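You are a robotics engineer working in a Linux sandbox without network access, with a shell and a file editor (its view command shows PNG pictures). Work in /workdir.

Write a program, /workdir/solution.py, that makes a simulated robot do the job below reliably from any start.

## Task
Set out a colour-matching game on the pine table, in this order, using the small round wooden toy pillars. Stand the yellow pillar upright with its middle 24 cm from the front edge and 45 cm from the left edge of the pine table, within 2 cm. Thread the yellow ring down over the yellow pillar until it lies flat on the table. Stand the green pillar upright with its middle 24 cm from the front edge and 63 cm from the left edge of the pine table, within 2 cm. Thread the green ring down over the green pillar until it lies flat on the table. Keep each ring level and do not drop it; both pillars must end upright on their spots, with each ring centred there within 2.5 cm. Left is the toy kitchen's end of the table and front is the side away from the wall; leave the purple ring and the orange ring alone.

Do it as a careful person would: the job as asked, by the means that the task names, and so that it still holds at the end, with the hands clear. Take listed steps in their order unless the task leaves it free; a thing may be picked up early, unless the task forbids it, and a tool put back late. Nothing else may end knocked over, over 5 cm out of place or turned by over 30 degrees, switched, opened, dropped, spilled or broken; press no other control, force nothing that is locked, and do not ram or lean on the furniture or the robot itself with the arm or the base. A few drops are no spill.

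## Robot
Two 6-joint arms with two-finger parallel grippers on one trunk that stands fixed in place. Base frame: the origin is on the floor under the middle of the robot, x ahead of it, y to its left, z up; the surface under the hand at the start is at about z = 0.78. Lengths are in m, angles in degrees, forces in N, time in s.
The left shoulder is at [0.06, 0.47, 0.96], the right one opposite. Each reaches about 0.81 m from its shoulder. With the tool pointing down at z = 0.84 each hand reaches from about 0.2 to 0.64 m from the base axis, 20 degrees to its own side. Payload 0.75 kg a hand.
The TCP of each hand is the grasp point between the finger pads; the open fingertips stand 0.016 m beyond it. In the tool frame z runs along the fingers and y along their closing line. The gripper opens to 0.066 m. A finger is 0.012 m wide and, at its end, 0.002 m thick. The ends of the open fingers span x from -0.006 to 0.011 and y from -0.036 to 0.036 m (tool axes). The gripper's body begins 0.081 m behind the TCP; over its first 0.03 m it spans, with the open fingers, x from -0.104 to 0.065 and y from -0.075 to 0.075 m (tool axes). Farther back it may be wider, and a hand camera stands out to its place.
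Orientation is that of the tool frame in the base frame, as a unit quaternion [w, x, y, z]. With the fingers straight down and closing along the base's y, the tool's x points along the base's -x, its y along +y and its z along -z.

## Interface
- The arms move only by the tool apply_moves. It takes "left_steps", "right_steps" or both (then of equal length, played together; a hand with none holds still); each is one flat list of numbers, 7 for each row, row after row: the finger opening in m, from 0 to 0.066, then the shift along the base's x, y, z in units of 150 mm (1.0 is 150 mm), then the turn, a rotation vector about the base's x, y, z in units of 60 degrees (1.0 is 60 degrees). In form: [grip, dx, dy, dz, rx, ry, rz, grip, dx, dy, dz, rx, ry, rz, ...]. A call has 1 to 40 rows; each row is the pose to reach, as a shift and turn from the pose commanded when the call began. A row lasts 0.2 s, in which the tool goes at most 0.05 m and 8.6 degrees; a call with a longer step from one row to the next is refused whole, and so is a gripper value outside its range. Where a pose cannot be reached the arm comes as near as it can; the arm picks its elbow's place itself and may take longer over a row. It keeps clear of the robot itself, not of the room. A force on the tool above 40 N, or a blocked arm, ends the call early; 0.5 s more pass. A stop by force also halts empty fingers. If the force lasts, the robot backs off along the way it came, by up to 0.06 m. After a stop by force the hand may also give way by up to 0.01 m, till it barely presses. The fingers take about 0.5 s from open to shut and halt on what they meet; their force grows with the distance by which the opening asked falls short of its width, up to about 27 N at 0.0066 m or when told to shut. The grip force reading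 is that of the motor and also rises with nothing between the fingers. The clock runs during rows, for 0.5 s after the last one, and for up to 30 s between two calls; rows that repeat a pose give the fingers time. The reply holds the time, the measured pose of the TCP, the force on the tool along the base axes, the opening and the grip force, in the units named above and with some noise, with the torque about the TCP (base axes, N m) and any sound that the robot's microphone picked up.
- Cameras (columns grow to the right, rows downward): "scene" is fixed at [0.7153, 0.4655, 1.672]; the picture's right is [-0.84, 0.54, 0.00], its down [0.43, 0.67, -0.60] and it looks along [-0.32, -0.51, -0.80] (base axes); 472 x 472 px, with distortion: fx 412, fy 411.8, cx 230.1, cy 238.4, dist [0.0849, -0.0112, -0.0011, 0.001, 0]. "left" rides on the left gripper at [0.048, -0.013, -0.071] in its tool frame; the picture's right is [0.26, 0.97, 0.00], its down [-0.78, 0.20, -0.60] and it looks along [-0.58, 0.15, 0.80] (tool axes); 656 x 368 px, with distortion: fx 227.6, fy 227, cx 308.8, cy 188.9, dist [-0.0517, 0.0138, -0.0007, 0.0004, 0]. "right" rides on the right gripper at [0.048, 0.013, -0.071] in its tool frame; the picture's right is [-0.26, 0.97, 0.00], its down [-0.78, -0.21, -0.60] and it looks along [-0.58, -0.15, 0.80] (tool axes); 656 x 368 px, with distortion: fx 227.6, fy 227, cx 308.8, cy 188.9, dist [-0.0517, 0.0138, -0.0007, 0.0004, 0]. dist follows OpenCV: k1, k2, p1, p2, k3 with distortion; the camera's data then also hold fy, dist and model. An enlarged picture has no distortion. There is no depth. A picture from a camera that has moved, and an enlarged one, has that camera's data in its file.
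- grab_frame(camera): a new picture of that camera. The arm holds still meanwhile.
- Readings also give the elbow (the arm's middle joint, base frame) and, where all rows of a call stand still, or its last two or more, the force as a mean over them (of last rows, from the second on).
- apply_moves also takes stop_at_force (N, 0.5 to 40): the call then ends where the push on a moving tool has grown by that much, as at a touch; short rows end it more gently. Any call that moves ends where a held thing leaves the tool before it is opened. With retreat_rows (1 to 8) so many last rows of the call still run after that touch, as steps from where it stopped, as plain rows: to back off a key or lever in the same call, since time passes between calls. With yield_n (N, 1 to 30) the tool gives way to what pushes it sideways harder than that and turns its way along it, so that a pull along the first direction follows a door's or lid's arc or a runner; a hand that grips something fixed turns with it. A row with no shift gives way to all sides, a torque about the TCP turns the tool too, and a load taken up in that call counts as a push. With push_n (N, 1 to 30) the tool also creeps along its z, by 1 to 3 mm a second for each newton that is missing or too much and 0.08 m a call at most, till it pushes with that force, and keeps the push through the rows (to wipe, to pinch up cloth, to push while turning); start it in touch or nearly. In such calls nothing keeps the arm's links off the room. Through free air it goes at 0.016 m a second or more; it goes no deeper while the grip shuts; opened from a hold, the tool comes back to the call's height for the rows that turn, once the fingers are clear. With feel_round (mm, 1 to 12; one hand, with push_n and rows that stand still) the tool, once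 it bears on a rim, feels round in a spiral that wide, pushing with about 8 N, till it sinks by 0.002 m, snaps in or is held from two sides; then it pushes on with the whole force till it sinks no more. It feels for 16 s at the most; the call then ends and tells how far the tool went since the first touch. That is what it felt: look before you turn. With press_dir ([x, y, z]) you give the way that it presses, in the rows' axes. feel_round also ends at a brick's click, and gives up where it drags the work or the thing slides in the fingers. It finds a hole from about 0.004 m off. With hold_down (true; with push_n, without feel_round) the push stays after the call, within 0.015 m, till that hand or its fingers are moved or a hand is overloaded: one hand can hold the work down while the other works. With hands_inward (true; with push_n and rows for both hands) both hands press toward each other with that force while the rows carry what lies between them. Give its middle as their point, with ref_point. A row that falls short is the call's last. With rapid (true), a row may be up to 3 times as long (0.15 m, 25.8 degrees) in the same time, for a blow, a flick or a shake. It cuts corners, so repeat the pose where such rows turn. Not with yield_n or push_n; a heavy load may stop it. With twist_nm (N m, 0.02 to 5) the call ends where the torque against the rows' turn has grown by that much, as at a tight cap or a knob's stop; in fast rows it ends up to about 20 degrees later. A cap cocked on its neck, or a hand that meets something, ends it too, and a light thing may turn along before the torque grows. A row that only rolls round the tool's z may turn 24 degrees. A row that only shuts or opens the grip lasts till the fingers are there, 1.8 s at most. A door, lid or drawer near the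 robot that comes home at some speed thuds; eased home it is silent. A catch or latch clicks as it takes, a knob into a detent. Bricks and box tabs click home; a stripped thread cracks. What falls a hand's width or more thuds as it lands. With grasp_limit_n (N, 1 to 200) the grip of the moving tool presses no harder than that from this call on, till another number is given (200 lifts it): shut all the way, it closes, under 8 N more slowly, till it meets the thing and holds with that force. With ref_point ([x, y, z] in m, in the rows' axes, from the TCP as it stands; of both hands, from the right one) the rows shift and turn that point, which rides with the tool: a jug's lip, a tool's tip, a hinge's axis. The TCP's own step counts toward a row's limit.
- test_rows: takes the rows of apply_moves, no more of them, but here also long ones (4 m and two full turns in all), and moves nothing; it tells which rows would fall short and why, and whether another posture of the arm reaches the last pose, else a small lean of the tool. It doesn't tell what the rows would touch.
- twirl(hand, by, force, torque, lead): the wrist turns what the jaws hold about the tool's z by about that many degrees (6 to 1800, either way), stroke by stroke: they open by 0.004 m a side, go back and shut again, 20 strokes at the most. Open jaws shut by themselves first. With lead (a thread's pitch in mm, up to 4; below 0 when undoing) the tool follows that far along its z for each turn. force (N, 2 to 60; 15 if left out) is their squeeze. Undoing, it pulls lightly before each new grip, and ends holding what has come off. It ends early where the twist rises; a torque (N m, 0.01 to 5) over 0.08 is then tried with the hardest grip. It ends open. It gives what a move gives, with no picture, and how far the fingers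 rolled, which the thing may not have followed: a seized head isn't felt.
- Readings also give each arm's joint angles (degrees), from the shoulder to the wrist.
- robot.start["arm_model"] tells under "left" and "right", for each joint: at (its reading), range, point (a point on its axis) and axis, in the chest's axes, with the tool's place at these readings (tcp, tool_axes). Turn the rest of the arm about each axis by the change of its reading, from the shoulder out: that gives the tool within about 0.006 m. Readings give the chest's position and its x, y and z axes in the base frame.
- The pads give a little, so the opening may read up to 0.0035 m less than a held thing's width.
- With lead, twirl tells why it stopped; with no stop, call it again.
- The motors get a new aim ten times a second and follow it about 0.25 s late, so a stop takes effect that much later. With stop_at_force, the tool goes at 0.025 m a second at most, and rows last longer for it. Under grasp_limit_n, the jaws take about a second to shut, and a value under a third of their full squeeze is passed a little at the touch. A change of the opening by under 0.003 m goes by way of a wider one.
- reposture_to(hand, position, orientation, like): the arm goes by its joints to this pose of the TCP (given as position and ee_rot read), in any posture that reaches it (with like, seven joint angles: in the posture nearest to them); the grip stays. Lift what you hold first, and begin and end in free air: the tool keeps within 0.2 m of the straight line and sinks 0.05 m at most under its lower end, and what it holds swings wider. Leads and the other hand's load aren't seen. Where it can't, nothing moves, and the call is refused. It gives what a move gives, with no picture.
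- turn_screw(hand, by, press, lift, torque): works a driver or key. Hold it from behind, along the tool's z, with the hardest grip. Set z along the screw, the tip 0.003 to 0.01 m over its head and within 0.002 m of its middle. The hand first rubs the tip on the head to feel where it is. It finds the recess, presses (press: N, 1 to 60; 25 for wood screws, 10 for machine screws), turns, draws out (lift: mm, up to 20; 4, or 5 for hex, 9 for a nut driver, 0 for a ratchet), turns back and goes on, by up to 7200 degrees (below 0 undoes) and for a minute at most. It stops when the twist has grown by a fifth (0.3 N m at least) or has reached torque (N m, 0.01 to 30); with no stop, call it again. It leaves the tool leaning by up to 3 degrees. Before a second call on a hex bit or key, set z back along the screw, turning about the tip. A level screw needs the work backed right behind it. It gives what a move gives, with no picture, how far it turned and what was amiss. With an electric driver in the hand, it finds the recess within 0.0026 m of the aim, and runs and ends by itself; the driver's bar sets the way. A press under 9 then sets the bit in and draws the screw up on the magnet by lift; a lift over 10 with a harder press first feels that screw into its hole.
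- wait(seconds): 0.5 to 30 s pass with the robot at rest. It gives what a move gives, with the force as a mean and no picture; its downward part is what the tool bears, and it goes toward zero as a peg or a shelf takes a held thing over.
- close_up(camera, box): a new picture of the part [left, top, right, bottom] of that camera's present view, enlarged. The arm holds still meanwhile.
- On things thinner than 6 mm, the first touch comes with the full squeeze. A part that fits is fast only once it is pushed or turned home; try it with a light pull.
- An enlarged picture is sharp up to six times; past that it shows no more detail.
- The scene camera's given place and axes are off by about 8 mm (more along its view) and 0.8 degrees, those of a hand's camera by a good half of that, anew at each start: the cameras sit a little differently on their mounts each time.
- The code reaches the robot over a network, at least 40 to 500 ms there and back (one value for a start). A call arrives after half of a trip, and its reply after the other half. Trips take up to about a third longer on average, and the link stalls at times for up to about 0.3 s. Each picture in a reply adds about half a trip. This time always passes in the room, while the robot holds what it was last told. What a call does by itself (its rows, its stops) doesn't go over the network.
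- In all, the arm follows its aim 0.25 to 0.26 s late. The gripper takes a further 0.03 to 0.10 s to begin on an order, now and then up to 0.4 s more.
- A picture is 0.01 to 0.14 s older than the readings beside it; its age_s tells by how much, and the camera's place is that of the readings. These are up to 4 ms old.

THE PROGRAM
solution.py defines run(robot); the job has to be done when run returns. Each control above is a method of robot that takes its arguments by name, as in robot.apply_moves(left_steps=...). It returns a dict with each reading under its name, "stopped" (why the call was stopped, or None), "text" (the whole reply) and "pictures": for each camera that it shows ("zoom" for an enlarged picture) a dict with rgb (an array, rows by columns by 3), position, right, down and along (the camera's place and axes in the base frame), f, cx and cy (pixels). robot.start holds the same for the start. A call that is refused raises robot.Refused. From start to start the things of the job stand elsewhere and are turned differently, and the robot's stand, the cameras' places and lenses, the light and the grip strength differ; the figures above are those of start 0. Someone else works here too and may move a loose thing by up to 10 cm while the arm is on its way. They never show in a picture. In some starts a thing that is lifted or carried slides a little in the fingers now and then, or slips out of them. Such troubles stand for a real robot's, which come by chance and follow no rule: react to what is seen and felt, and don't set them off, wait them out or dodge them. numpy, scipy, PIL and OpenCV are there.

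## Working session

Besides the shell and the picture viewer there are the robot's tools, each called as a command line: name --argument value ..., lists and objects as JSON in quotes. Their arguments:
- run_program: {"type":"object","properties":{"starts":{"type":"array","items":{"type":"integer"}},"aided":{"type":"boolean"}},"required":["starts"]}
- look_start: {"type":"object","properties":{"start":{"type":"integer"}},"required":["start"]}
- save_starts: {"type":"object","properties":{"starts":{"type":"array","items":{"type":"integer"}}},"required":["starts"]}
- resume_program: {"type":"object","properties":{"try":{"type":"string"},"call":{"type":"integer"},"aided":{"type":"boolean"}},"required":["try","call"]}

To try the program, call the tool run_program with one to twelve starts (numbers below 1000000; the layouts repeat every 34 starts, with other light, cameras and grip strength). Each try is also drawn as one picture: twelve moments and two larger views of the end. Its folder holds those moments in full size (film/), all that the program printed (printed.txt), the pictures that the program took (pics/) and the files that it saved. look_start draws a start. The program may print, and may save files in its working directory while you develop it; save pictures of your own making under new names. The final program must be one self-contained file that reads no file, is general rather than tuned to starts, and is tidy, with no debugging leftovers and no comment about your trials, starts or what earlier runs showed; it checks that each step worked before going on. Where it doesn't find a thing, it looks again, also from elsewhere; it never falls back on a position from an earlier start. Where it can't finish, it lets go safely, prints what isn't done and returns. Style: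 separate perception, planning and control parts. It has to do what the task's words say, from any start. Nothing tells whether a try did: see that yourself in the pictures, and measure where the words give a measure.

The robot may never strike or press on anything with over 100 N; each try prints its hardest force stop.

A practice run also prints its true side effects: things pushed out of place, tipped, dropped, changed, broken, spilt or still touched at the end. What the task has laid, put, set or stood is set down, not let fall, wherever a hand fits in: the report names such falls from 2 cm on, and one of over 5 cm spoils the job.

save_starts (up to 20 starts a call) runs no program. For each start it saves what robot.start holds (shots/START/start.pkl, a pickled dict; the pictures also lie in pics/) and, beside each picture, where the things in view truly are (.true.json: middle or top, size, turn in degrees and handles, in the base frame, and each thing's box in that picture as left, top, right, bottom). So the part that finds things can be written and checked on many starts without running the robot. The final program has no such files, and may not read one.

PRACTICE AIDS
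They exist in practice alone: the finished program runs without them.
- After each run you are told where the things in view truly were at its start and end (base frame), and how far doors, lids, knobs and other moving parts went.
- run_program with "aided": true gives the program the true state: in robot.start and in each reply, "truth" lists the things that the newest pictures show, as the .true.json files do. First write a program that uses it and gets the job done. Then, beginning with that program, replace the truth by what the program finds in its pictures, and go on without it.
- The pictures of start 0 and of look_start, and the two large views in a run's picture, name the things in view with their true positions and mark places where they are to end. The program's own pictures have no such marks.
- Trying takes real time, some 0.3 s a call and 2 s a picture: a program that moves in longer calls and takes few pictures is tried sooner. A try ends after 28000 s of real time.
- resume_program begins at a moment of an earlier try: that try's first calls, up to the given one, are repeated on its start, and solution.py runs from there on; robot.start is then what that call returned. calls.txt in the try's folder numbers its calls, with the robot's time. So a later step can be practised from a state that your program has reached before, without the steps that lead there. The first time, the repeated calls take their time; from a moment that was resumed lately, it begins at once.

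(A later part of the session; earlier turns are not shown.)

```bash
cd /workdir && wc -l src/*.py && cat src/p0_head.py src/p1_perception.py
```

```text
   78 src/p0_head.py
  399 src/p1_perception.py
  174 src/p2_estimation.py
  227 src/p3_planning.py
  266 src/p4_control.py
  424 src/p5_job.py
 1568 total
"""Colour-matching game: stand two pillars on their spots and thread a ring over each.

The file has five parts: perception (pictures to poses), estimation (a Kalman filter over the
arms' unread joint errors, the table's corner and the toys), planning (grips and routes),
control (moves that allow for the joints' friction) and the job itself.
Lengths are in metres and angles in degrees. A hand's pose is that of the point between its
fingertips, with the tool's axes.
"""
from collections import namedtuple
from contextlib import suppress
from itertools import islice

import cv2
import numpy as np
from scipy.spatial.transform import Rotation

UP = np.array([0.0, 0.0, 1.0])
TABLE_Z = 0.78
FROM_FRONT = 0.24
FROM_LEFT = {"yellow": 0.45, "green": 0.63}
TIP = np.array([0.0, 0.0, 0.016])  # the fingertips' middle, seen from the TCP
OPEN = 0.066
BORE = 0.016  # radius of a ring's hole

Pose = namedtuple("Pose", "p R")
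Place = namedtuple("Place", "centre axis")


class Setback(Exception):
    """A step did not work; the hands let go and the step is tried afresh."""


class NoGrip(Setback):
    """No hand can take a toy from where it is to where it is wanted."""


def norm(v):
    return np.linalg.norm(v, axis=-1)


def unit(v):
    return v / np.maximum(norm(v), 1e-12)[..., None]


def flat(v):
    return v * [1.0, 1.0, 0.0]


def turn(rotvec):
    return Rotation.from_rotvec(rotvec).as_matrix()


def rotvec_of(R):
    return Rotation.from_matrix(R).as_rotvec()


def angle(a, b):
    return np.degrees(np.arctan2(norm(np.cross(a, b)), a @ b))


def aligning(a, b):
    """The least rotation that takes direction a to direction b."""
    return turn(unit(np.cross(a, b)) * np.radians(angle(a, b)))


def heading(degrees):
    return np.array([np.cos(np.radians(degrees)), np.sin(np.radians(degrees)), 0.0])


def bearing(v):
    return np.degrees(np.arctan2(v[1], v[0]))


def nearest_rotation(columns):
    u, _, vt = np.linalg.svd(np.array(columns, float).T)
    return u @ vt


# ---------------------------------------------------------------------------------------------
# Perception
# ---------------------------------------------------------------------------------------------

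DBG = {}
NEAR = 0.015  # how far from its known place a toy is sought first

Sighting = namedtuple("Sighting", "centre axis covariance hue sharp")


def sight_lines(points, eye):
    """Points along the way from each of the points toward the eye."""
    steps = np.r_[0.001, np.arange(0.002, 0.13, 0.003)]
    return points[:, None] + unit(eye - points)[:, None] * steps[:, None]


class Fingers(namedtuple("Fingers", "width")):
    """Two wedge-shaped fingers, described from the middle of their tips."""

    TIP_HALF, TIP_THICK = 0.005, 0.0016
    FRONT, BACK, INNER, OUTER = 0.348, 0.193, 0.096, 0.453  # slopes of the four faces

    def hides(self, pose, points, eye, margin):
        x, y, z = np.moveaxis((sight_lines(points, eye) - pose.p) @ pose.R, -1, 0)
        y = np.abs(y) - self.width / 2
        return ((z < margin) & (x > -self.TIP_HALF + self.FRONT * z - margin)
                & (x < self.TIP_HALF - self.BACK * z + margin) & (y > -self.INNER * z - margin)
                & (y < self.TIP_THICK - self.OUTER * z + margin)).any(1)

    def edges(self):
        """Points on the edges of both fingertips, and the edges' directions there."""
        points, along = [], []
        for side in (1, -1):
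            front = np.array([-self.TIP_HALF, side * self.width / 2, 0])
            back = front + [2 * self.TIP_HALF, side * self.TIP_THICK, 0]
            for start, run in ((front, np.array([2 * self.TIP_HALF, 0, 0])),
                               (front, 0.025 * np.array([-self.FRONT, side * self.INNER, -1])),
                               (back, 0.025 * np.array([self.BACK, side * self.OUTER, -1]))):
                points.append(start + np.linspace(0.1, 0.9, 12)[:, None] * run)
                along.append(np.tile(unit(run), (12, 1)))
        return np.concatenate(points), np.concatenate(along)

    def hull(self):
        """Points on the fingers and on the underside of the hand's body."""
        points = [[x, side * (self.width / 2 + y), -h]
                  for h in np.arange(0, 0.08, 0.012) for side in (1, -1)
                  for x in (-self.TIP_HALF - self.FRONT * h, 0, self.TIP_HALF + self.BACK * h)
                  for y in (self.INNER * h, self.TIP_THICK + self.OUTER * h)]
        for xs, half, h in (((-0.02, 0.035), 0.075, 0.091), ((0.035, 0.068), 0.03, 0.084),
                            ((0.035, 0.068), 0.03, 0.12), ((-0.108, -0.03), 0.025, 0.111)):
            points += [[x, y, -h] for x in np.linspace(*xs, 4) for y in np.linspace(-half, half, 7)]
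        return np.array(points)


class Toy:
    """A round wooden toy: a pillar with bevelled ends, or a chamfered ring with a countersunk hole."""

    BEVEL, CHAMFER, COUNTERSINK = 0.001, 0.008, 0.004
    HUES = {"yellow": (38.0, 72.0, 6.0), "green": (80.0, 165.0, 30.0)}  # from, to, full contrast

    def __init__(self, colour, kind, radius, height):
        self.name = f"{colour} {kind}"
        self.colour, self.is_ring = colour, kind == "ring"
        self.radius, self.half = radius, height / 2
        circles = [(radius - self.BEVEL / 2, self.half - self.BEVEL / 2)]
        if self.is_ring:
            circles = [(radius, self.half - self.CHAMFER), (radius - self.CHAMFER, self.half),
                       (BORE + self.COUNTERSINK, self.half), (BORE, self.half - self.COUNTERSINK)]
        self.circles = [(r, side * z) for r, z in circles for side in (1, -1)]

    def resting_height(self, axis):
        return self.half if abs(axis[2]) > 0.7 else self.radius

    def hides(self, place, points, eye, margin=-1e-4):
        """Which of the points this toy, grown by the margin, hides from the eye."""
        d = sight_lines(points, eye) - place.centre
        z = d @ place.axis
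        r = norm(d - z[..., None] * place.axis)
        depth = self.half - np.abs(z)
        inside = (depth > -margin) & (r < self.radius + margin)
        inside &= r < self.radius + margin + depth - (self.CHAMFER if self.is_ring else self.BEVEL)
        if self.is_ring:
            inside &= r > BORE - margin + np.maximum(0, self.COUNTERSINK - depth)
        return inside.any(1)

    def edges(self, place, eye):
        """Points on the edges that the eye sees, and the edges' directions there."""
        centre, axis = place
        to_eye = eye - centre - axis * ((eye - centre) @ axis)
        a = unit(to_eye + 1e-9)
        b = np.cross(axis, a)
        phi = np.linspace(0, 2 * np.pi, 48 if self.is_ring else 72, endpoint=False)[:, None]
        radial, tangent = np.cos(phi) * a + np.sin(phi) * b, np.cos(phi) * b - np.sin(phi) * a
        points = [centre + r * radial + z * axis for r, z in self.circles]
        along = [tangent] * len(points)
        if not self.is_ring and norm(to_eye) > 1.2 * self.radius:
            cos = self.radius / norm(to_eye)
            heights = np.linspace(-0.94, 0.94, 20)[:, None] * self.half
            for sin in (np.sqrt(1 - cos ** 2), -np.sqrt(1 - cos ** 2)):
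                points.append(centre + self.radius * (cos * a + sin * b) + heights * axis)
                along.append(np.tile(axis, (len(heights), 1)))
        points, along = np.concatenate(points), np.concatenate(along)
        seen = ~self.hides(place, points, eye)
        return points[seen], along[seen]

    def outline(self, centres, axis, eye):
        """For each centre, points round the toy's silhouette and their outward directions."""
        sight = unit(centres - eye)[:, None]
        across = unit(np.cross(axis, sight))
        away = np.cross(across, axis)
        phi = np.radians(np.arange(11.25, 360, 22.5))
        level = np.sign(np.cos(phi))
        if not self.is_ring:
            phi = np.r_[phi, np.radians([90] * 4 + [270] * 4)]
            level = np.r_[level, [-0.6, -0.2, 0.2, 0.6] * 2]
        radial = np.cos(phi)[:, None] * away + np.sin(phi)[:, None] * across
        rise = (-np.sign(sight @ axis) * level)[..., None] * axis
        rim = self.radius * radial + self.circles[0][1] * rise
        outward = unit(np.cross(np.cross(axis, radial), centres[:, None] + rim - eye))
        outward *= np.sign((outward * rim).sum(-1, keepdims=True))
        if self.is_ring:
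            chamfer = self.CHAMFER * (rise - radial)
            rim += chamfer * ((chamfer * outward).sum(-1, keepdims=True) > 0)
        return centres[:, None] + rim, outward


class View:
    """One picture, with the lens and the pose of the camera that took it."""

    def __init__(self, picture, pose):
        self.pose = pose
        self.rgb = cv2.GaussianBlur(picture["rgb"].astype(np.float32), (0, 0), 0.8)
        self.focal = np.array([picture["f"], picture.get("fy", picture["f"])], float)
        self.middle = np.array([picture["cx"], picture["cy"]], float)
        self.dist = np.array(picture.get("dist", np.zeros(5)), float)

    def project(self, points):
        d = (points - self.pose.p) @ self.pose.R
        x, y = (d[..., i] / np.maximum(d[..., 2], 1e-3) for i in (0, 1))
        k1, k2, p1, p2, _ = self.dist
        r2 = np.minimum(x * x + y * y, 5)
        k = 1 + k1 * r2 + k2 * r2 * r2
        return self.middle + self.focal * np.stack(
            [x * k + 2 * p1 * x * y + p2 * (r2 + 2 * x * x),
             y * k + 2 * p2 * x * y + p1 * (r2 + 2 * y * y)], -1)

    def shows(self, pixels):
        return ((pixels > 2) & (pixels < np.array(self.rgb.shape[1::-1]) - 3)).all(-1)

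    def colours(self, pixels):
        count = pixels.size // 2
        block = np.resize(pixels.astype(np.float32), (count // 1000 + 1, 1000, 2))
        found = cv2.remap(self.rgb, block, None, cv2.INTER_LINEAR, borderMode=cv2.BORDER_REPLICATE)
        return found.reshape(-1, 3)[:count].reshape(*pixels.shape[:-1], 3)

    def normals(self, points, along):
        t = unit(self.project(points + 1e-4 * along) - self.project(points))
        return np.c_[-t[:, 1], t[:, 0]]

    def pixel_size(self, point):
        return (point - self.pose.p) @ self.pose.R[:, 2] / self.focal[0]


def pose_of(picture):
    return Pose(np.array(picture["position"]),
                nearest_rotation([picture["right"], picture["down"], picture["along"]]))


def hue_of(rgb):
    r, g, b = np.moveaxis(rgb, -1, 0)
    return np.degrees(np.arctan2(np.sqrt(3) * (g - b), 2 * r - g - b))


def is_robot(rgb):
    """The robot is dark and without colour."""
    return (np.ptp(rgb, axis=-1) < 0.3 * rgb.max(-1) + 10) & (rgb.max(-1) < 120)


def woodiness(rgb):
    """High on the pine, lit or shaded, and low on the floor, the robot and most other things."""
    r, g, b = np.moveaxis(rgb, -1, 0)
    return (np.minimum(g, 2 * r - g) - b) / (rgb.max(-1) + 10)


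def outline_scores(view, toy, centres, axis, covers, least):
    """For each centre, the share of the toy's outline that has its hue inside and another outside.

    covers are the (thing, place)s in the way; an outline of which less than the share least is in
    sight scores less.
    """
    (low, high, contrast), gap = Toy.HUES[toy.colour], 0.003
    points, outward = toy.outline(centres, axis, view.pose.p)
    pixels = [view.project(points + side * gap * outward) for side in (-1, 1)]
    inner, outer = (view.colours(p) for p in pixels)
    usable = view.shows(pixels[0]) & view.shows(pixels[1]) & ~is_robot(inner) & ~is_robot(outer)
    for other, place in covers:
        usable &= ~other.hides(place, points[len(points) // 2], view.pose.p, gap)
    hue = hue_of(inner)
    step = hue - hue_of(outer)
    step = np.where(step < -25, -step, step)
    match = (hue > low) & (hue < high) & (np.ptp(inner, axis=-1) > 20)
    return (np.clip(step / contrast, 0, 1) * match * usable).mean(1) / np.maximum(usable.mean(1), least)


def least_share(span):
    """A toy that is sought far and wide must be in plain sight."""
    return 0.75 if span > NEAR else 0.25


def level_grid(span, pitch):
    ticks = np.arange(-span, span + 1e-6, pitch)
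    return np.stack(np.meshgrid(ticks, ticks, [0.0]), -1).reshape(-1, 3)


def likely_centres(view, toy, guess, span, covers):
    """The best few centres on a level grid round the guessed place."""
    grid = guess.centre + level_grid(span, 0.003)
    if span > NEAR:
        low, high, _ = Toy.HUES[toy.colour]
        probes = (UP * toy.half + np.outer([1, -1], heading(0)) * (BORE + toy.radius) / 2) * toy.is_ring
        pixels = view.project(grid + probes[:, None])
        hue = hue_of(view.colours(pixels))
        from_above = unit(view.pose.p - grid)[:, 2] > 0.6
        grid, covers = grid[from_above & ((hue > low) & (hue < high) & view.shows(pixels)).any(0)], ()
    if not len(grid):
        return []
    scores = np.concatenate([outline_scores(view, toy, part, guess.axis, covers, least_share(span))
                             for part in np.array_split(grid, len(grid) // 5000 + 1)])
    found = []
    while len(found) < 3 and scores.max() > 0.45:
        near = norm(grid - grid[scores.argmax()])
        best = (near < 0.008) & (scores > scores.max() - 0.03)
        found.append((scores.max(), Place(grid[best].mean(0), guess.axis)))
        scores[near < 0.03] = 0
    return found


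def find_edges(view, pixels, normals, reach):
    """The offset along each normal to the colour edge near by, its strength, and the colours passed."""
    offsets = np.arange(-reach - 1.5, reach + 1.51, 0.5)
    scan = pixels[:, None] + normals[:, None] * offsets[:, None]
    colours = view.colours(scan)
    slope, offsets = norm(colours[:, 4:] - colours[:, :-4]), offsets[3:-3]
    before, at, after = slope[:, :-2], slope[:, 1:-1], slope[:, 2:]
    peaks = at * (at >= before) * (at >= after)
    pick = np.arange(len(scan)), (peaks * np.exp(-0.8 * (offsets / reach) ** 2)).argmax(1)
    bend = np.minimum(before[pick] - 2 * at[pick] + after[pick], -1e-3)
    offset = offsets[pick[1]] + 0.25 * np.clip((before[pick] - after[pick]) / bend, -1, 1)
    return offset, peaks[pick] * view.shows(scan).all(1), colours


def fit_rigid(view, points, pivot, normals, targets, weights, scale, prior):
    """Robust least squares for the shift and the turn about the pivot that put points on edges.

    prior is (stiffness, offset): the step is also drawn toward cancelling that offset.
    Returns the step, its information matrix and the points' remaining errors in pixels.
    """
    stiffness, offset = prior
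    step = np.zeros(6)
    for _ in range(4):
        arms = (points - pivot) @ turn(step[3:]).T
        moved = pivot + step[:3] + arms
        pixels = view.project(moved)
        errors = ((pixels - targets) * normals).sum(1)
        slopes = np.stack([((view.project(moved + d) - pixels) * normals).sum(1)
                           for d in 1e-5 * np.eye(3)], 1) / 1e-5
        jacobian = np.c_[slopes, np.cross(arms, slopes)]
        weighted = jacobian.T * weights / (1 + (errors / scale) ** 2)
        information = weighted @ jacobian + stiffness
        step -= np.linalg.solve(information, weighted @ errors + stiffness @ (step + offset))
    return step, information, errors


def visible_edges(view, toy, place, covers):
    points, along = toy.edges(place, view.pose.p)
    for other, at in covers:
        free = ~other.hides(at, points, view.pose.p, 0.0015)
        points, along = points[free], along[free]
    return points, along


def best_shift(view, points, along, shifts, gap):
    """The shift that lays the points best on edges in the picture, whatever their colours."""
    pixels = view.project(points + shifts[:, None])
    across = max(1, gap / view.pixel_size(points.mean(0))) * view.normals(points, along)
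    step = norm(view.colours(pixels + across) - view.colours(pixels - across))
    return shifts[(step / (step + 40) * view.shows(pixels)).sum(1).argmax()]


def fit_toy(view, toy, guess, covers, least, loose):
    """Refine a toy's place on its edges. A loose toy may be far from its guessed tilt and height."""
    centre, axis = guess
    size = view.pixel_size(centre)
    tilt, rise = (0.3, 0.02) if loose else (0.06, 0.008)
    for grade in (7, 6, 5) * loose + (4, 4, 3, 2, 1.5, 1.5):
        reach = round(grade * max(1, 0.0006 / size))
        points, along = visible_edges(view, toy, Place(centre, axis), covers)
        if len(points) < 16:
            return None
        pixels, normals = view.project(points), view.normals(points, along)
        offsets, strength, colours = find_edges(view, pixels, normals, reach)
        weights = np.minimum(strength / 30, 1) ** 2 * (strength > 5) * ~is_robot(colours).any(1)
        strayed = np.r_[centre - guess.centre, np.cross(guess.axis, axis)]
        stiffness = np.diag(1 / np.array([0.05, 0.05, rise, tilt, tilt, tilt]) ** 2)
        stiffness[3:, 3:] += 1e7 * np.outer(axis, axis)  # a spin about the axis means nothing
        step, information, errors = fit_rigid(
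            view, points, centre, normals, pixels + normals * offsets[:, None], weights,
            reach / 4, (stiffness, strayed))
        centre, axis = centre + step[:3], turn(step[3:]) @ axis
    support = ((np.abs(errors) < max(0.8, 0.0006 / size)) & (weights > 0)).sum()
    if support < max(70 if toy.is_ring else 16, 0.62 * (weights > 0).sum()):
        return None
    low, high, _ = Toy.HUES[toy.colour]
    if not low - 15 < np.median(hue_of(view.colours(view.project(0.8 * points + 0.2 * centre)))) < high - 6:
        return None
    to_place = np.eye(6)
    to_place[3:, 3:] = np.cross(np.eye(3), axis).T
    noise = max(0.3, 0.0001 / size) ** 2 * support / 6
    covariance = noise * to_place @ np.linalg.inv(information) @ to_place.T
    covariance += np.diag([0.0002] * 3 + [0.003] * 3) ** 2
    hue = outline_scores(view, toy, centre[None], axis, covers, least)[0]
    sharp = ((np.abs(errors) < max(0.6, 0.0003 / size)) & (weights > 0.1)).mean()
    DBG[tuple(centre)] = (support, (weights > 0).sum(), len(points))
    return Sighting(centre, axis, covariance, hue, sharp)


def find_toy(view, toy, guesses, span, covers=(), loose=False):
    """The toy as seen within the span of one of the guessed places, or None.

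    Far and wide a toy is known by its hue. Near its known place sharp edges will do as well, since
    glare and shade can wash the hue out.
    """
    candidates = [c for guess in guesses for c in likely_centres(view, toy, guess, span, covers)]
    places = [place for _, place in sorted(candidates, key=lambda c: -c[0])[:3]]
    for guess in guesses if span <= NEAR else ():
        points, along = visible_edges(view, toy, guess, covers)
        if len(points) >= 16 and view.shows(view.project(points)).mean() > 0.5:
            shift = best_shift(view, points, along, level_grid(span, 0.001), 0.0007)
            places += [guess, guess._replace(centre=guess.centre + shift)]
    fits = filter(None, [fit_toy(view, toy, place, covers, least_share(span), loose) for place in places])
    fits = [fit for fit in fits if (fit.hue > 0.8 if span > NEAR else fit.hue > 0.55 or fit.sharp > 0.5)]
    return max(fits, key=lambda fit: fit.hue + 2 * fit.sharp, default=None)


def find_table_edge(view, origin, outward, is_clear):
    """Two points on the table's edge that runs near the origin, or None.

    Scan lines cross the expected edge; each gives the innermost place where the pine ends,
    and the straight line that most of these places share is the edge.
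    """
    along = np.cross(UP, outward)
    spots, depths = np.arange(-0.45, 0.45, 0.006), np.arange(-0.16, 0.20, 0.001)
    grid = origin + spots[:, None, None] * along + depths[:, None] * outward
    pixels = view.project(grid)
    colours = view.colours(pixels)
    sharp, broad = (np.roll(colours, -n, 1) - np.roll(colours, n, 1) for n in (2, 6))
    step = norm(sharp - broad / 3)
    wood = cv2.blur(woodiness(colours), (7, 1))
    inner, outer = cv2.dilate(wood, np.ones((1, 80)), anchor=(79, 0)), np.roll(wood, -6, 1)
    usable = cv2.erode((view.shows(pixels) & is_clear(grid)).astype(np.uint8), np.ones((1, 19))) > 0
    ends = usable & (inner > 0.3) & (outer < np.minimum(inner - 0.12, 0.38))
    pine_beyond = np.cumsum(((wood > 0.45) & usable)[:, ::-1], 1)[:, ::-1]
    ends &= np.roll(pine_beyond, -6, 1) < 8
    ends &= (step > 14) & (step >= cv2.dilate(step, np.ones((1, 13))))
    ends[:, :22] = ends[:, -10:] = False
    lines = ends.any(1)
    s, d = spots[lines], depths[ends.argmax(1)[lines]]
    best = np.zeros(len(s), bool)
    for slope in np.arange(-0.15, 0.151, 0.01) if len(s) else ():
        together = np.abs(np.subtract.outer(d - slope * s, d - slope * s)) < 0.002
        best = max(best, together[together.sum(1).argmax()], key=np.sum)
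    if best.sum() < 15:
        return None
    line, ends = np.polyfit(s[best], d[best], 1), np.percentile(s[best], [10, 90])
    return origin + ends[:, None] * along + np.polyval(line, ends)[:, None] * outward


def fit_camera_mount(view, width):
    """The camera's true pose in the tool's frame, from a view of the fingertips, or None."""
    points, along = Fingers(width).edges()
    points = points + TIP
    normals = view.normals(points, along)
    ticks = np.arange(-0.016, 0.0161, 0.001)
    shifts = np.stack(np.meshgrid(ticks, ticks, ticks[::3]), -1).reshape(-1, 3) @ view.pose.R.T
    shift, R = best_shift(view, points, along, shifts, 0.0007), np.eye(3)
    stiffness = np.diag([1e2] * 3 + [4e4] * 3)
    for reach in (14, 8, 4, 3):
        moved = TIP + shift + (points - TIP) @ R.T
        pixels = view.project(moved)
        offsets, strength, _ = find_edges(view, pixels, normals, reach)
        step, _, errors = fit_rigid(view, moved, TIP + shift, normals,
                                    pixels + normals * offsets[:, None], strength > 25,
                                    reach / 3, (stiffness, np.r_[shift, rotvec_of(R)]))
        shift, R = shift + step[:3], turn(step[3:]) @ R
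    if ((np.abs(errors) < 1) & (strength > 25)).reshape(2, -1).sum(1).min() < 16:
        return None
    return Pose(TIP + R.T @ (view.pose.p - TIP - shift), R.T @ view.pose.R)
```

```bash
cd /workdir && cat src/p2_estimation.py src/p3_planning.py
```

```text
# ---------------------------------------------------------------------------------------------
# Estimation
# ---------------------------------------------------------------------------------------------

class Chain:
    """The kinematics of one arm."""

    JOINTS = [0, 1, 3, 4, 5, 6]

    def __init__(self, start, side):
        model = start["arm_model"][side]
        chest, axes = np.array(start["chest position"]), nearest_rotation(start["chest axes"])
        self.home, self.limits, points, directions = (
            np.array(model[key], float)[self.JOINTS] for key in ("at", "range", "point", "axis"))
        self.points, self.axes = chest + points @ axes.T, unit(directions) @ axes.T
        self.tool = Pose(chest + axes @ model["tcp"], axes @ nearest_rotation(model["tool_axes"]))
        self.shoulder = self.points[1]

    def _chain(self, q):
        R, shift, axes, points = np.eye(3), np.zeros(3), [], []
        for axis, point, joint in zip(self.axes, self.points,
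                                      turn(self.axes * np.radians(q - self.home)[:, None])):
            axes.append(R @ axis)
            points.append(R @ point + shift)
            shift, R = shift + R @ (point - joint @ point), R @ joint
        return Pose(R @ self.tool.p + shift, R @ self.tool.R), np.array(axes), np.array(points)

    def tcp(self, q):
        return self._chain(q)[0]

    def torques(self, q, force):
        """The joint torques that a force at the fingertips amounts to."""
        pose, axes, points = self._chain(q)
        return np.cross(axes, pose.p + pose.R @ TIP - points) @ force

    def levers(self, q):
        """The leverage that the weight of the elbow, the wrist and the hand has on each joint."""
        pose, axes, points = self._chain(q)
        parts = ((0.5, points[2], 2), (1.0, points[4], 3), (0.6, pose.p, 6))
        return sum(share * (np.cross(axes, point - points) @ -UP) * (np.arange(6) < joints)
                   for share, point, joints in parts)

    def solve(self, goal, q):
        """The joint angles near q that put the TCP at the goal, or None."""
        for _ in range(40):
            pose, axes, points = self._chain(q)
            error = np.r_[goal.p - pose.p, rotvec_of(goal.R @ pose.R.T)]
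            if np.abs(error).max() < 1e-5:
                return q
            jacobian = np.c_[np.cross(axes, pose.p - points), axes]
            step = np.degrees(np.linalg.solve(jacobian @ jacobian.T + 1e-5 * np.eye(6), jacobian @ error))
            q = np.clip(q + step * min(1, 20 / np.abs(step).max()), *self.limits.T)
        return None


class World:
    """A Kalman filter over all that the readings do not tell.

    Each joint has a fixed offset and a slack that changes as the arm moves. The table is known by
    its front left corner and its yaw, and each toy by the place of its middle.
    """

    OFFSET = np.array([1.0, 0.8, 1.0, 2.2, 1.8, 2.3])
    SLACK = np.array([0.15, 0.15, 0.25, 0.5, 0.5, 0.5])
    SLACK_TRAVEL = 60.0
    TABLE = slice(24, 27)

    def __init__(self, chains, toys):
        self.chains = chains
        self.offset = {side: slice(12 * i, 12 * i + 6) for i, side in enumerate(chains)}
        self.slack = {side: slice(12 * i + 6, 12 * i + 12) for i, side in enumerate(chains)}
        self.slot = {toy: slice(27 + 2 * i, 29 + 2 * i) for i, toy in enumerate(toys)}
        self.x = np.r_[np.zeros(24), 0.22, 0.57, 0.0, np.zeros(2 * len(toys))]
        self.P = np.diag(np.r_[self.OFFSET, self.SLACK, self.OFFSET, self.SLACK, 0.1, 0.1, 2.0,
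                               np.full(2 * len(toys), 0.1)] ** 2)
        self.axis = {}  # of each toy whose place is known
        self.edge_votes = {"front": 0, "left": 0}  # pictures that agree on each edge

    def joint_errors(self, side, x=None):
        x = self.x if x is None else x
        return x[self.offset[side]] + x[self.slack[side]]

    def tcp(self, side, q, x=None):
        return self.chains[side].tcp(q + self.joint_errors(side, x))

    def place(self, toy):
        axis = self.axis[toy]
        return Place(np.r_[self.x[self.slot[toy]], TABLE_Z + toy.resting_height(axis)], axis)

    def table(self, x=None):
        """The table's front left corner and the outward directions of its front and left edge."""
        front, left, yaw = (self.x if x is None else x)[self.TABLE]
        return np.array([front, left, TABLE_Z]), {"front": heading(yaw + 180), "left": heading(yaw + 90)}

    def spot(self, colour):
        corner, outward = self.table()
        return corner - FROM_FRONT * outward["front"] - FROM_LEFT[colour] * outward["left"]

    def arm_moved(self, side, travel):
        kept, s = np.exp(-travel / self.SLACK_TRAVEL), self.slack[side]
        self.x[s] *= kept
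        self.P[s] *= kept
        self.P[:, s] *= kept
        self.P[s, s] += np.diag(self.SLACK ** 2) * (1 - kept ** 2)

    def put(self, toy, place, spread=0.1):
        """Take the toy to be at this place, whatever was known of it before."""
        s = self.slot[toy]
        self.x[s], self.axis[toy] = place.centre[:2], place.axis
        self.P[s] = self.P[:, s] = 0
        self.P[s, s] = np.eye(2) * spread ** 2

    def forget(self, toy):
        self.axis.pop(toy, None)

    def _update(self, residual, covariance, gate):
        """An iterated filter step that drives the residual to zero; False if it is too unlikely."""
        x = self.x
        for _ in range(2):
            r = residual(x)
            H = np.stack([residual(x + d) - r for d in 1e-5 * np.eye(len(x))], 1) / 1e-5
            surprise = H @ (x - self.x) - r
            weight = np.linalg.inv(H @ self.P @ H.T + covariance)
            gain = self.P @ H.T @ weight
            x = self.x + gain @ surprise
        if surprise @ weight @ surprise > gate:
            return False
        self.x, self.P = x, self.P - gain @ H @ self.P
        self.P = (self.P + self.P.T) / 2
        return True

    def see_toy(self, camera, toy, sighting):
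        """Take in a toy that rests on the table; False if it does not seem to.

        camera gives the pose of the camera for a state of the filter.
        """
        eye = camera(self.x)
        centre, axis = (sighting.centre - eye.p) @ eye.R, sighting.axis @ eye.R
        upright = abs(sighting.axis[2]) > 0.7
        rows, height = [0, 1, 2, 3, 4] if upright else [0, 1, 2, 5], toy.resting_height(sighting.axis)
        covariance, s = sighting.covariance[np.ix_(rows, rows)], self.slot[toy]

        def residual(x):
            pose = camera(x)
            return np.r_[pose.p + pose.R @ centre - np.r_[x[s], TABLE_Z + height], pose.R @ axis][rows]

        self.P[s, s] += np.eye(2) * 0.0002 ** 2
        if toy not in self.axis or not self._update(residual, covariance, 20):
            before = self.x.copy(), self.P.copy(), dict(self.axis)
            self.put(toy, sighting)
            if not self._update(residual, covariance, 30):
                self.x, self.P, self.axis = before
                return False
        self.axis[toy] = UP if upright else unit(flat(camera(self.x).R @ axis))
        return True

    def see_edge(self, camera, name, points):
        eye = camera(self.x)
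        rays = (points - eye.p) @ eye.R

        def residual(x):
            pose, (corner, outward) = camera(x), self.table(x)
            d = rays @ pose.R.T
            return (pose.p + d * (TABLE_Z - pose.p[2]) / d[:, 2:] - corner) @ outward[name]

        covariance = np.diag(0.005 * norm(rays)) ** 2 + 0.0015 ** 2
        if self._update(residual, covariance, 11):
            self.edge_votes[name] += 1
        elif self.edge_votes[name] == 1:
            i = self.TABLE.start + list(self.edge_votes).index(name)
            self.P[i, i] += 0.1 ** 2
            self.edge_votes[name] = int(self._update(residual, covariance, 11))


# ---------------------------------------------------------------------------------------------
# Planning
# ---------------------------------------------------------------------------------------------

# A way to hold a toy: the hand's pose about the toy's middle, the opening to come in with, the least
# and the most opening that a good hold can have, and the way to go toward the toy before shutting.
Grip = namedtuple("Grip", "pose opening widths nudge", defaults=[0.0])
# Upright cylinders to keep clear of: middles on the table, radii, and heights of their tops.
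Obstacles = namedtuple("Obstacles", "middles radii tops")
Option = namedtuple("Option", "cost side pose grip")

TRAVEL_HEIGHT = 0.09
YAWS = np.arange(0, 360, 15)


def leaning(lean, back=heading(0)):
    """Tool axes with a level closing line, leaning toward the camera's side, which faces back."""
    sin, cos = np.sin(np.radians(lean)), np.cos(np.radians(lean))
    x, z = cos * back - sin * UP, -sin * back - cos * UP
    return np.array([x, np.cross(z, x), z]).T


def waist_grip(pillar, lean, rise=0.0):
    """Round the middle of a pillar, or so much above it."""
    width = 2 * pillar.radius
    return Grip(Pose(UP * rise, leaning(lean)), width + 0.024, (width - 0.008, width + 0.003))


def chord_grip(ring, lean):
    """Across a ring's outside, short of its middle, so that the hole stays free."""
    clear, touching = np.sqrt(np.array([ring.radius + 0.004, 0.965 * ring.radius]) ** 2 - (OPEN / 2) ** 2)
    height = 0.006 if ring.radius < 0.04 else 0.011
    tips = np.array([clear + Fingers.TIP_HALF, 0, height - ring.half])
    return Grip(Pose(tips, leaning(lean)), OPEN, (0.054, 0.067), clear - touching)


def wall_grip(ring, lean):
    """Across a ring's wall, with one finger in the hole."""
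    wall = ring.radius - BORE
    middle = np.array([0, BORE + wall / 2, 0.0])
    return Grip(Pose(middle, leaning(lean)), wall + 0.016, (wall - 0.007, wall + 0.006))


def plain_grips(toy, axis):
    """The ways for one hand to move a toy about, the best first."""
    if toy.is_ring:
        return [wall_grip(toy, lean) for lean in (5, 15)]
    if axis[2] < 0.7:
        return [waist_grip(toy, lean) for lean in (45, -35)]
    return [waist_grip(toy, lean) for lean in (15, 25, 5, 35)] + [waist_grip(toy, 10, 0.01)]


def miss(pose, goal):
    """How far a hand is from its goal; height counts for less."""
    return norm((pose.p - goal.p) * [1, 1, 0.6])


def shifted(pose, shift):
    return Pose(pose.p + shift, pose.R)


def backed_off(pose, height=TRAVEL_HEIGHT):
    """The pose drawn back along the fingers until their tips are at this height."""
    return shifted(pose, pose.R[:, 2] * min(0, (TABLE_Z + height - pose.p[2]) / pose.R[2, 2]))


def between(a, b, share):
    return Pose(a.p + (b.p - a.p) * share, turn(rotvec_of(b.R @ a.R.T) * share) @ a.R)


def clearance(points, obstacles):
    """The least distance from any of the points to any of the obstacles."""
    beside = norm(points[:, None, :2] - obstacles.middles[:, :2]) - obstacles.radii
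    return np.maximum(beside, points[:, 2:] - obstacles.tops).min(initial=1.0)


def footprint(toy, centre):
    """Points round the underside of a toy."""
    return centre - UP * toy.half + toy.radius * np.array([heading(a) for a in range(0, 360, 15)])


class Planner:
    """Chooses grips, carrying heights and free spots from what the world holds."""

    def __init__(self, world):
        self.world = world
        x, y = np.meshgrid(np.arange(0.15, 0.66, 0.008), np.arange(-0.5, 0.66, 0.008))
        self.cells = np.c_[x.ravel(), y.ravel(), np.full(x.size, TABLE_Z)]
        self.bare, self.covered = np.zeros((2, x.size), bool)

    def map_clutter(self, view, is_clear):
        """Note where a view shows bare pine, and where it shows something other than the toys."""
        pixels = view.project(self.cells)
        colours = view.colours(pixels)
        seen = view.shows(pixels) & is_clear(self.cells) & ~is_robot(colours)
        for toy in self.world.axis:
            place = self.world.place(toy)
            near = seen & (norm(self.cells - place.centre) < 0.14)
            seen[near] = ~toy.hides(place, self.cells[near], view.pose.p, 0.015)
        self.bare |= seen & (woodiness(colours) > 0.36)
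        self.covered |= seen

    def on_table(self, points, margin):
        corner, outward = self.world.table()
        return np.all([(points - corner) @ out < -margin for out in outward.values()], 0)

    def clutter(self, near, span):
        cells = self.cells[self.covered & ~self.bare & self.on_table(self.cells, 0.03)
                           & (norm(self.cells - near) < span)]
        return Obstacles(cells, np.full(len(cells), 0.005), np.full(len(cells), TABLE_Z + 0.04))

    def toys(self, excepted):
        rows = []
        for toy in self.world.axis.keys() - {excepted}:
            centre, axis = self.world.place(toy)
            radius = toy.radius if axis[2] > 0.7 else np.hypot(toy.radius, toy.half)
            rows.append([*centre, radius, 2 * centre[2] - TABLE_Z])
        rows = np.reshape(rows, (-1, 5))
        return Obstacles(rows[:, :3], rows[:, 3], rows[:, 4])

    def strain(self, side, pose):
        """How awkward a pose is for an arm: 0 when easy, infinite when too near a limit."""
        chain = self.world.chains[side]
        wrist = pose.p - 0.216 * pose.R[:, 2] - chain.shoulder
        if norm(wrist) > 0.6:
            return np.inf
        swing = (bearing(pose.R[:, 0]) - bearing(-wrist) + 180) % 360 - 180
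        sense = chain.axes[0, 2]
        q = chain.solve(shifted(pose, -pose.R @ TIP),
                        np.array([sense * bearing(wrist), 20, 70, 0, 90, -sense * swing]))
        if q is None:
            return np.inf
        spare = min((q - chain.limits[:, 0]).min(), (chain.limits[:, 1] - q).min(),
                    q[2] - 18, q[4] - 18, 100 - abs(q[3]), 150 - abs(q[5]))
        return np.inf if spare < 3 else max(0, 1 - spare / 25) ** 2

    def best_yaw(self, side, grip, centre, toy, yaws=YAWS, raised=TRAVEL_HEIGHT):
        """The best way to turn a grip about the upright through the centre, or None."""
        toys, clutter = self.toys(toy), self.clutter(centre, 0.15)
        hand, ranked = Fingers(grip.opening).hull(), []
        to_shoulder = flat(self.world.chains[side].shoulder - centre)
        for yaw in yaws:
            R = turn(UP * np.radians(yaw))
            pose = Pose(centre + R @ grip.pose.p, R @ grip.pose.R)
            points = pose.p + hand @ pose.R.T
            room = clearance(points, toys)
            if room > 0.005 and points[:, 2].min() > TABLE_Z + 0.001:
                cost = (angle(flat(pose.R[:, 0]), to_shoulder) / 70) ** 2 + 4 * max(0, 1 - room / 0.025) ** 2
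                ranked.append((cost + 3 * (clearance(points, clutter) < 0.008), pose))
        best = None
        for cost, pose in sorted(ranked, key=lambda entry: entry[0]):
            if best and cost >= best.cost:
                break
            cost += 2 * max(self.strain(side, pose), self.strain(side, backed_off(pose, raised)))
            if cost < (best.cost if best else np.inf):
                best = Option(cost, side, pose, grip)
        return best

    def pick(self, toy, grips, target, raised=TRAVEL_HEIGHT):
        """The best way, if any, for one hand to take a toy that it can also set down at the target."""
        centre, axis = self.world.place(toy)
        options = []
        for side in self.world.chains:
            for rank, grip in enumerate(grips):
                end, yaws = grip, YAWS
                if axis[2] < 0.7:
                    end, yaws = self.stood_up(grip), bearing(axis) + np.array([0, 180])
                take = self.best_yaw(side, grip, centre, toy, yaws)
                leave = take and self.best_yaw(side, end, target + UP * toy.half, toy, raised=raised)
                if leave:
                    options.append(take._replace(cost=take.cost + leave.cost + 0.4 * rank))
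        return sorted(options, key=lambda option: option.cost)[:1]

    @staticmethod
    def stood_up(grip):
        """The grip on a lying pillar once the hand has swung the pillar upright."""
        swing = turn(np.array([0, np.pi / 2, 0]) * np.sign(grip.pose.R[0, 2]))
        return grip._replace(pose=Pose(swing @ grip.pose.p, swing @ grip.pose.R))

    def carrying_height(self, toy, start, end, hands):
        """The least lift at which a toy and its hands pass everything on their way.

        The toy's middle goes from start to end; hands holds each one's opening, first and last pose.
        """
        toys, clutter = self.toys(toy), self.clutter((start + end) / 2, 0.35)
        shares = np.linspace(0, 1, 14)
        load = np.concatenate([footprint(toy, start + (end - start) * share) for share in shares])
        poses = [(opening, between(first, last, share)) for opening, first, last in hands for share in shares]
        points = np.concatenate([load] + [pose.p + Fingers(opening).hull() @ pose.R.T for opening, pose in poses])
        for lift in (0.012, 0.036, 0.046):
            if clearance(points + UP * lift, toys) > 0.008 and clearance(load + UP * lift, clutter) > 0.003:
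                return lift
        return 0.072

    def free_spots(self, toy, near, avoid=()):
        """Spots with room for the toy, the nearest first, away from the given (point, distance)s."""
        spots = self.cells[self.on_table(self.cells, toy.radius + 0.015) & (norm(self.cells - near) < 0.3)]
        for point, distance in avoid:
            spots = spots[norm(flat(spots - point)) > distance]
        toys, clutter = self.toys(toy), self.clutter(near, 0.4)
        spots = spots[np.argsort(norm(spots - near))]
        while len(spots):
            spot, spots = spots[0], spots[1:]
            if min(clearance(spot[None], toys) - 0.008, clearance(spot[None], clutter)) > toy.radius + 0.012:
                yield spot
                spots = spots[norm(spots - spot) > 0.035]

    def two_handed(self, ring, pillar, start):
        """The best pair, if any, of facing chord grips to take a ring from the start down over a pillar."""
        end = flat(self.world.place(pillar).centre) + UP * start[2]
        choices = []
        for side in self.world.chains:
            options = []
            for yaw in np.arange(-45, 46, 15) + 90 * np.sign(self.world.chains[side].shoulder[1]):
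                for lean in (30, 38):
                    grip = chord_grip(ring, lean)
                    take = self.best_yaw(side, grip, start, ring, [yaw])
                    leave = take and self.best_yaw(side, grip, end, ring, [yaw])
                    if leave:
                        options.append(take._replace(cost=take.cost + leave.cost + (lean - 30) / 20))
            choices.append(options)
        pairs = [(a.cost + b.cost + (angle(flat(a.pose.R[:, 0]), -flat(b.pose.R[:, 0])) / 20) ** 2, a, b)
                 for a in choices[0] for b in choices[1]]
        cost, *options = min(pairs, key=lambda pair: pair[0], default=[np.inf])
        return options if cost < 6 else []
```

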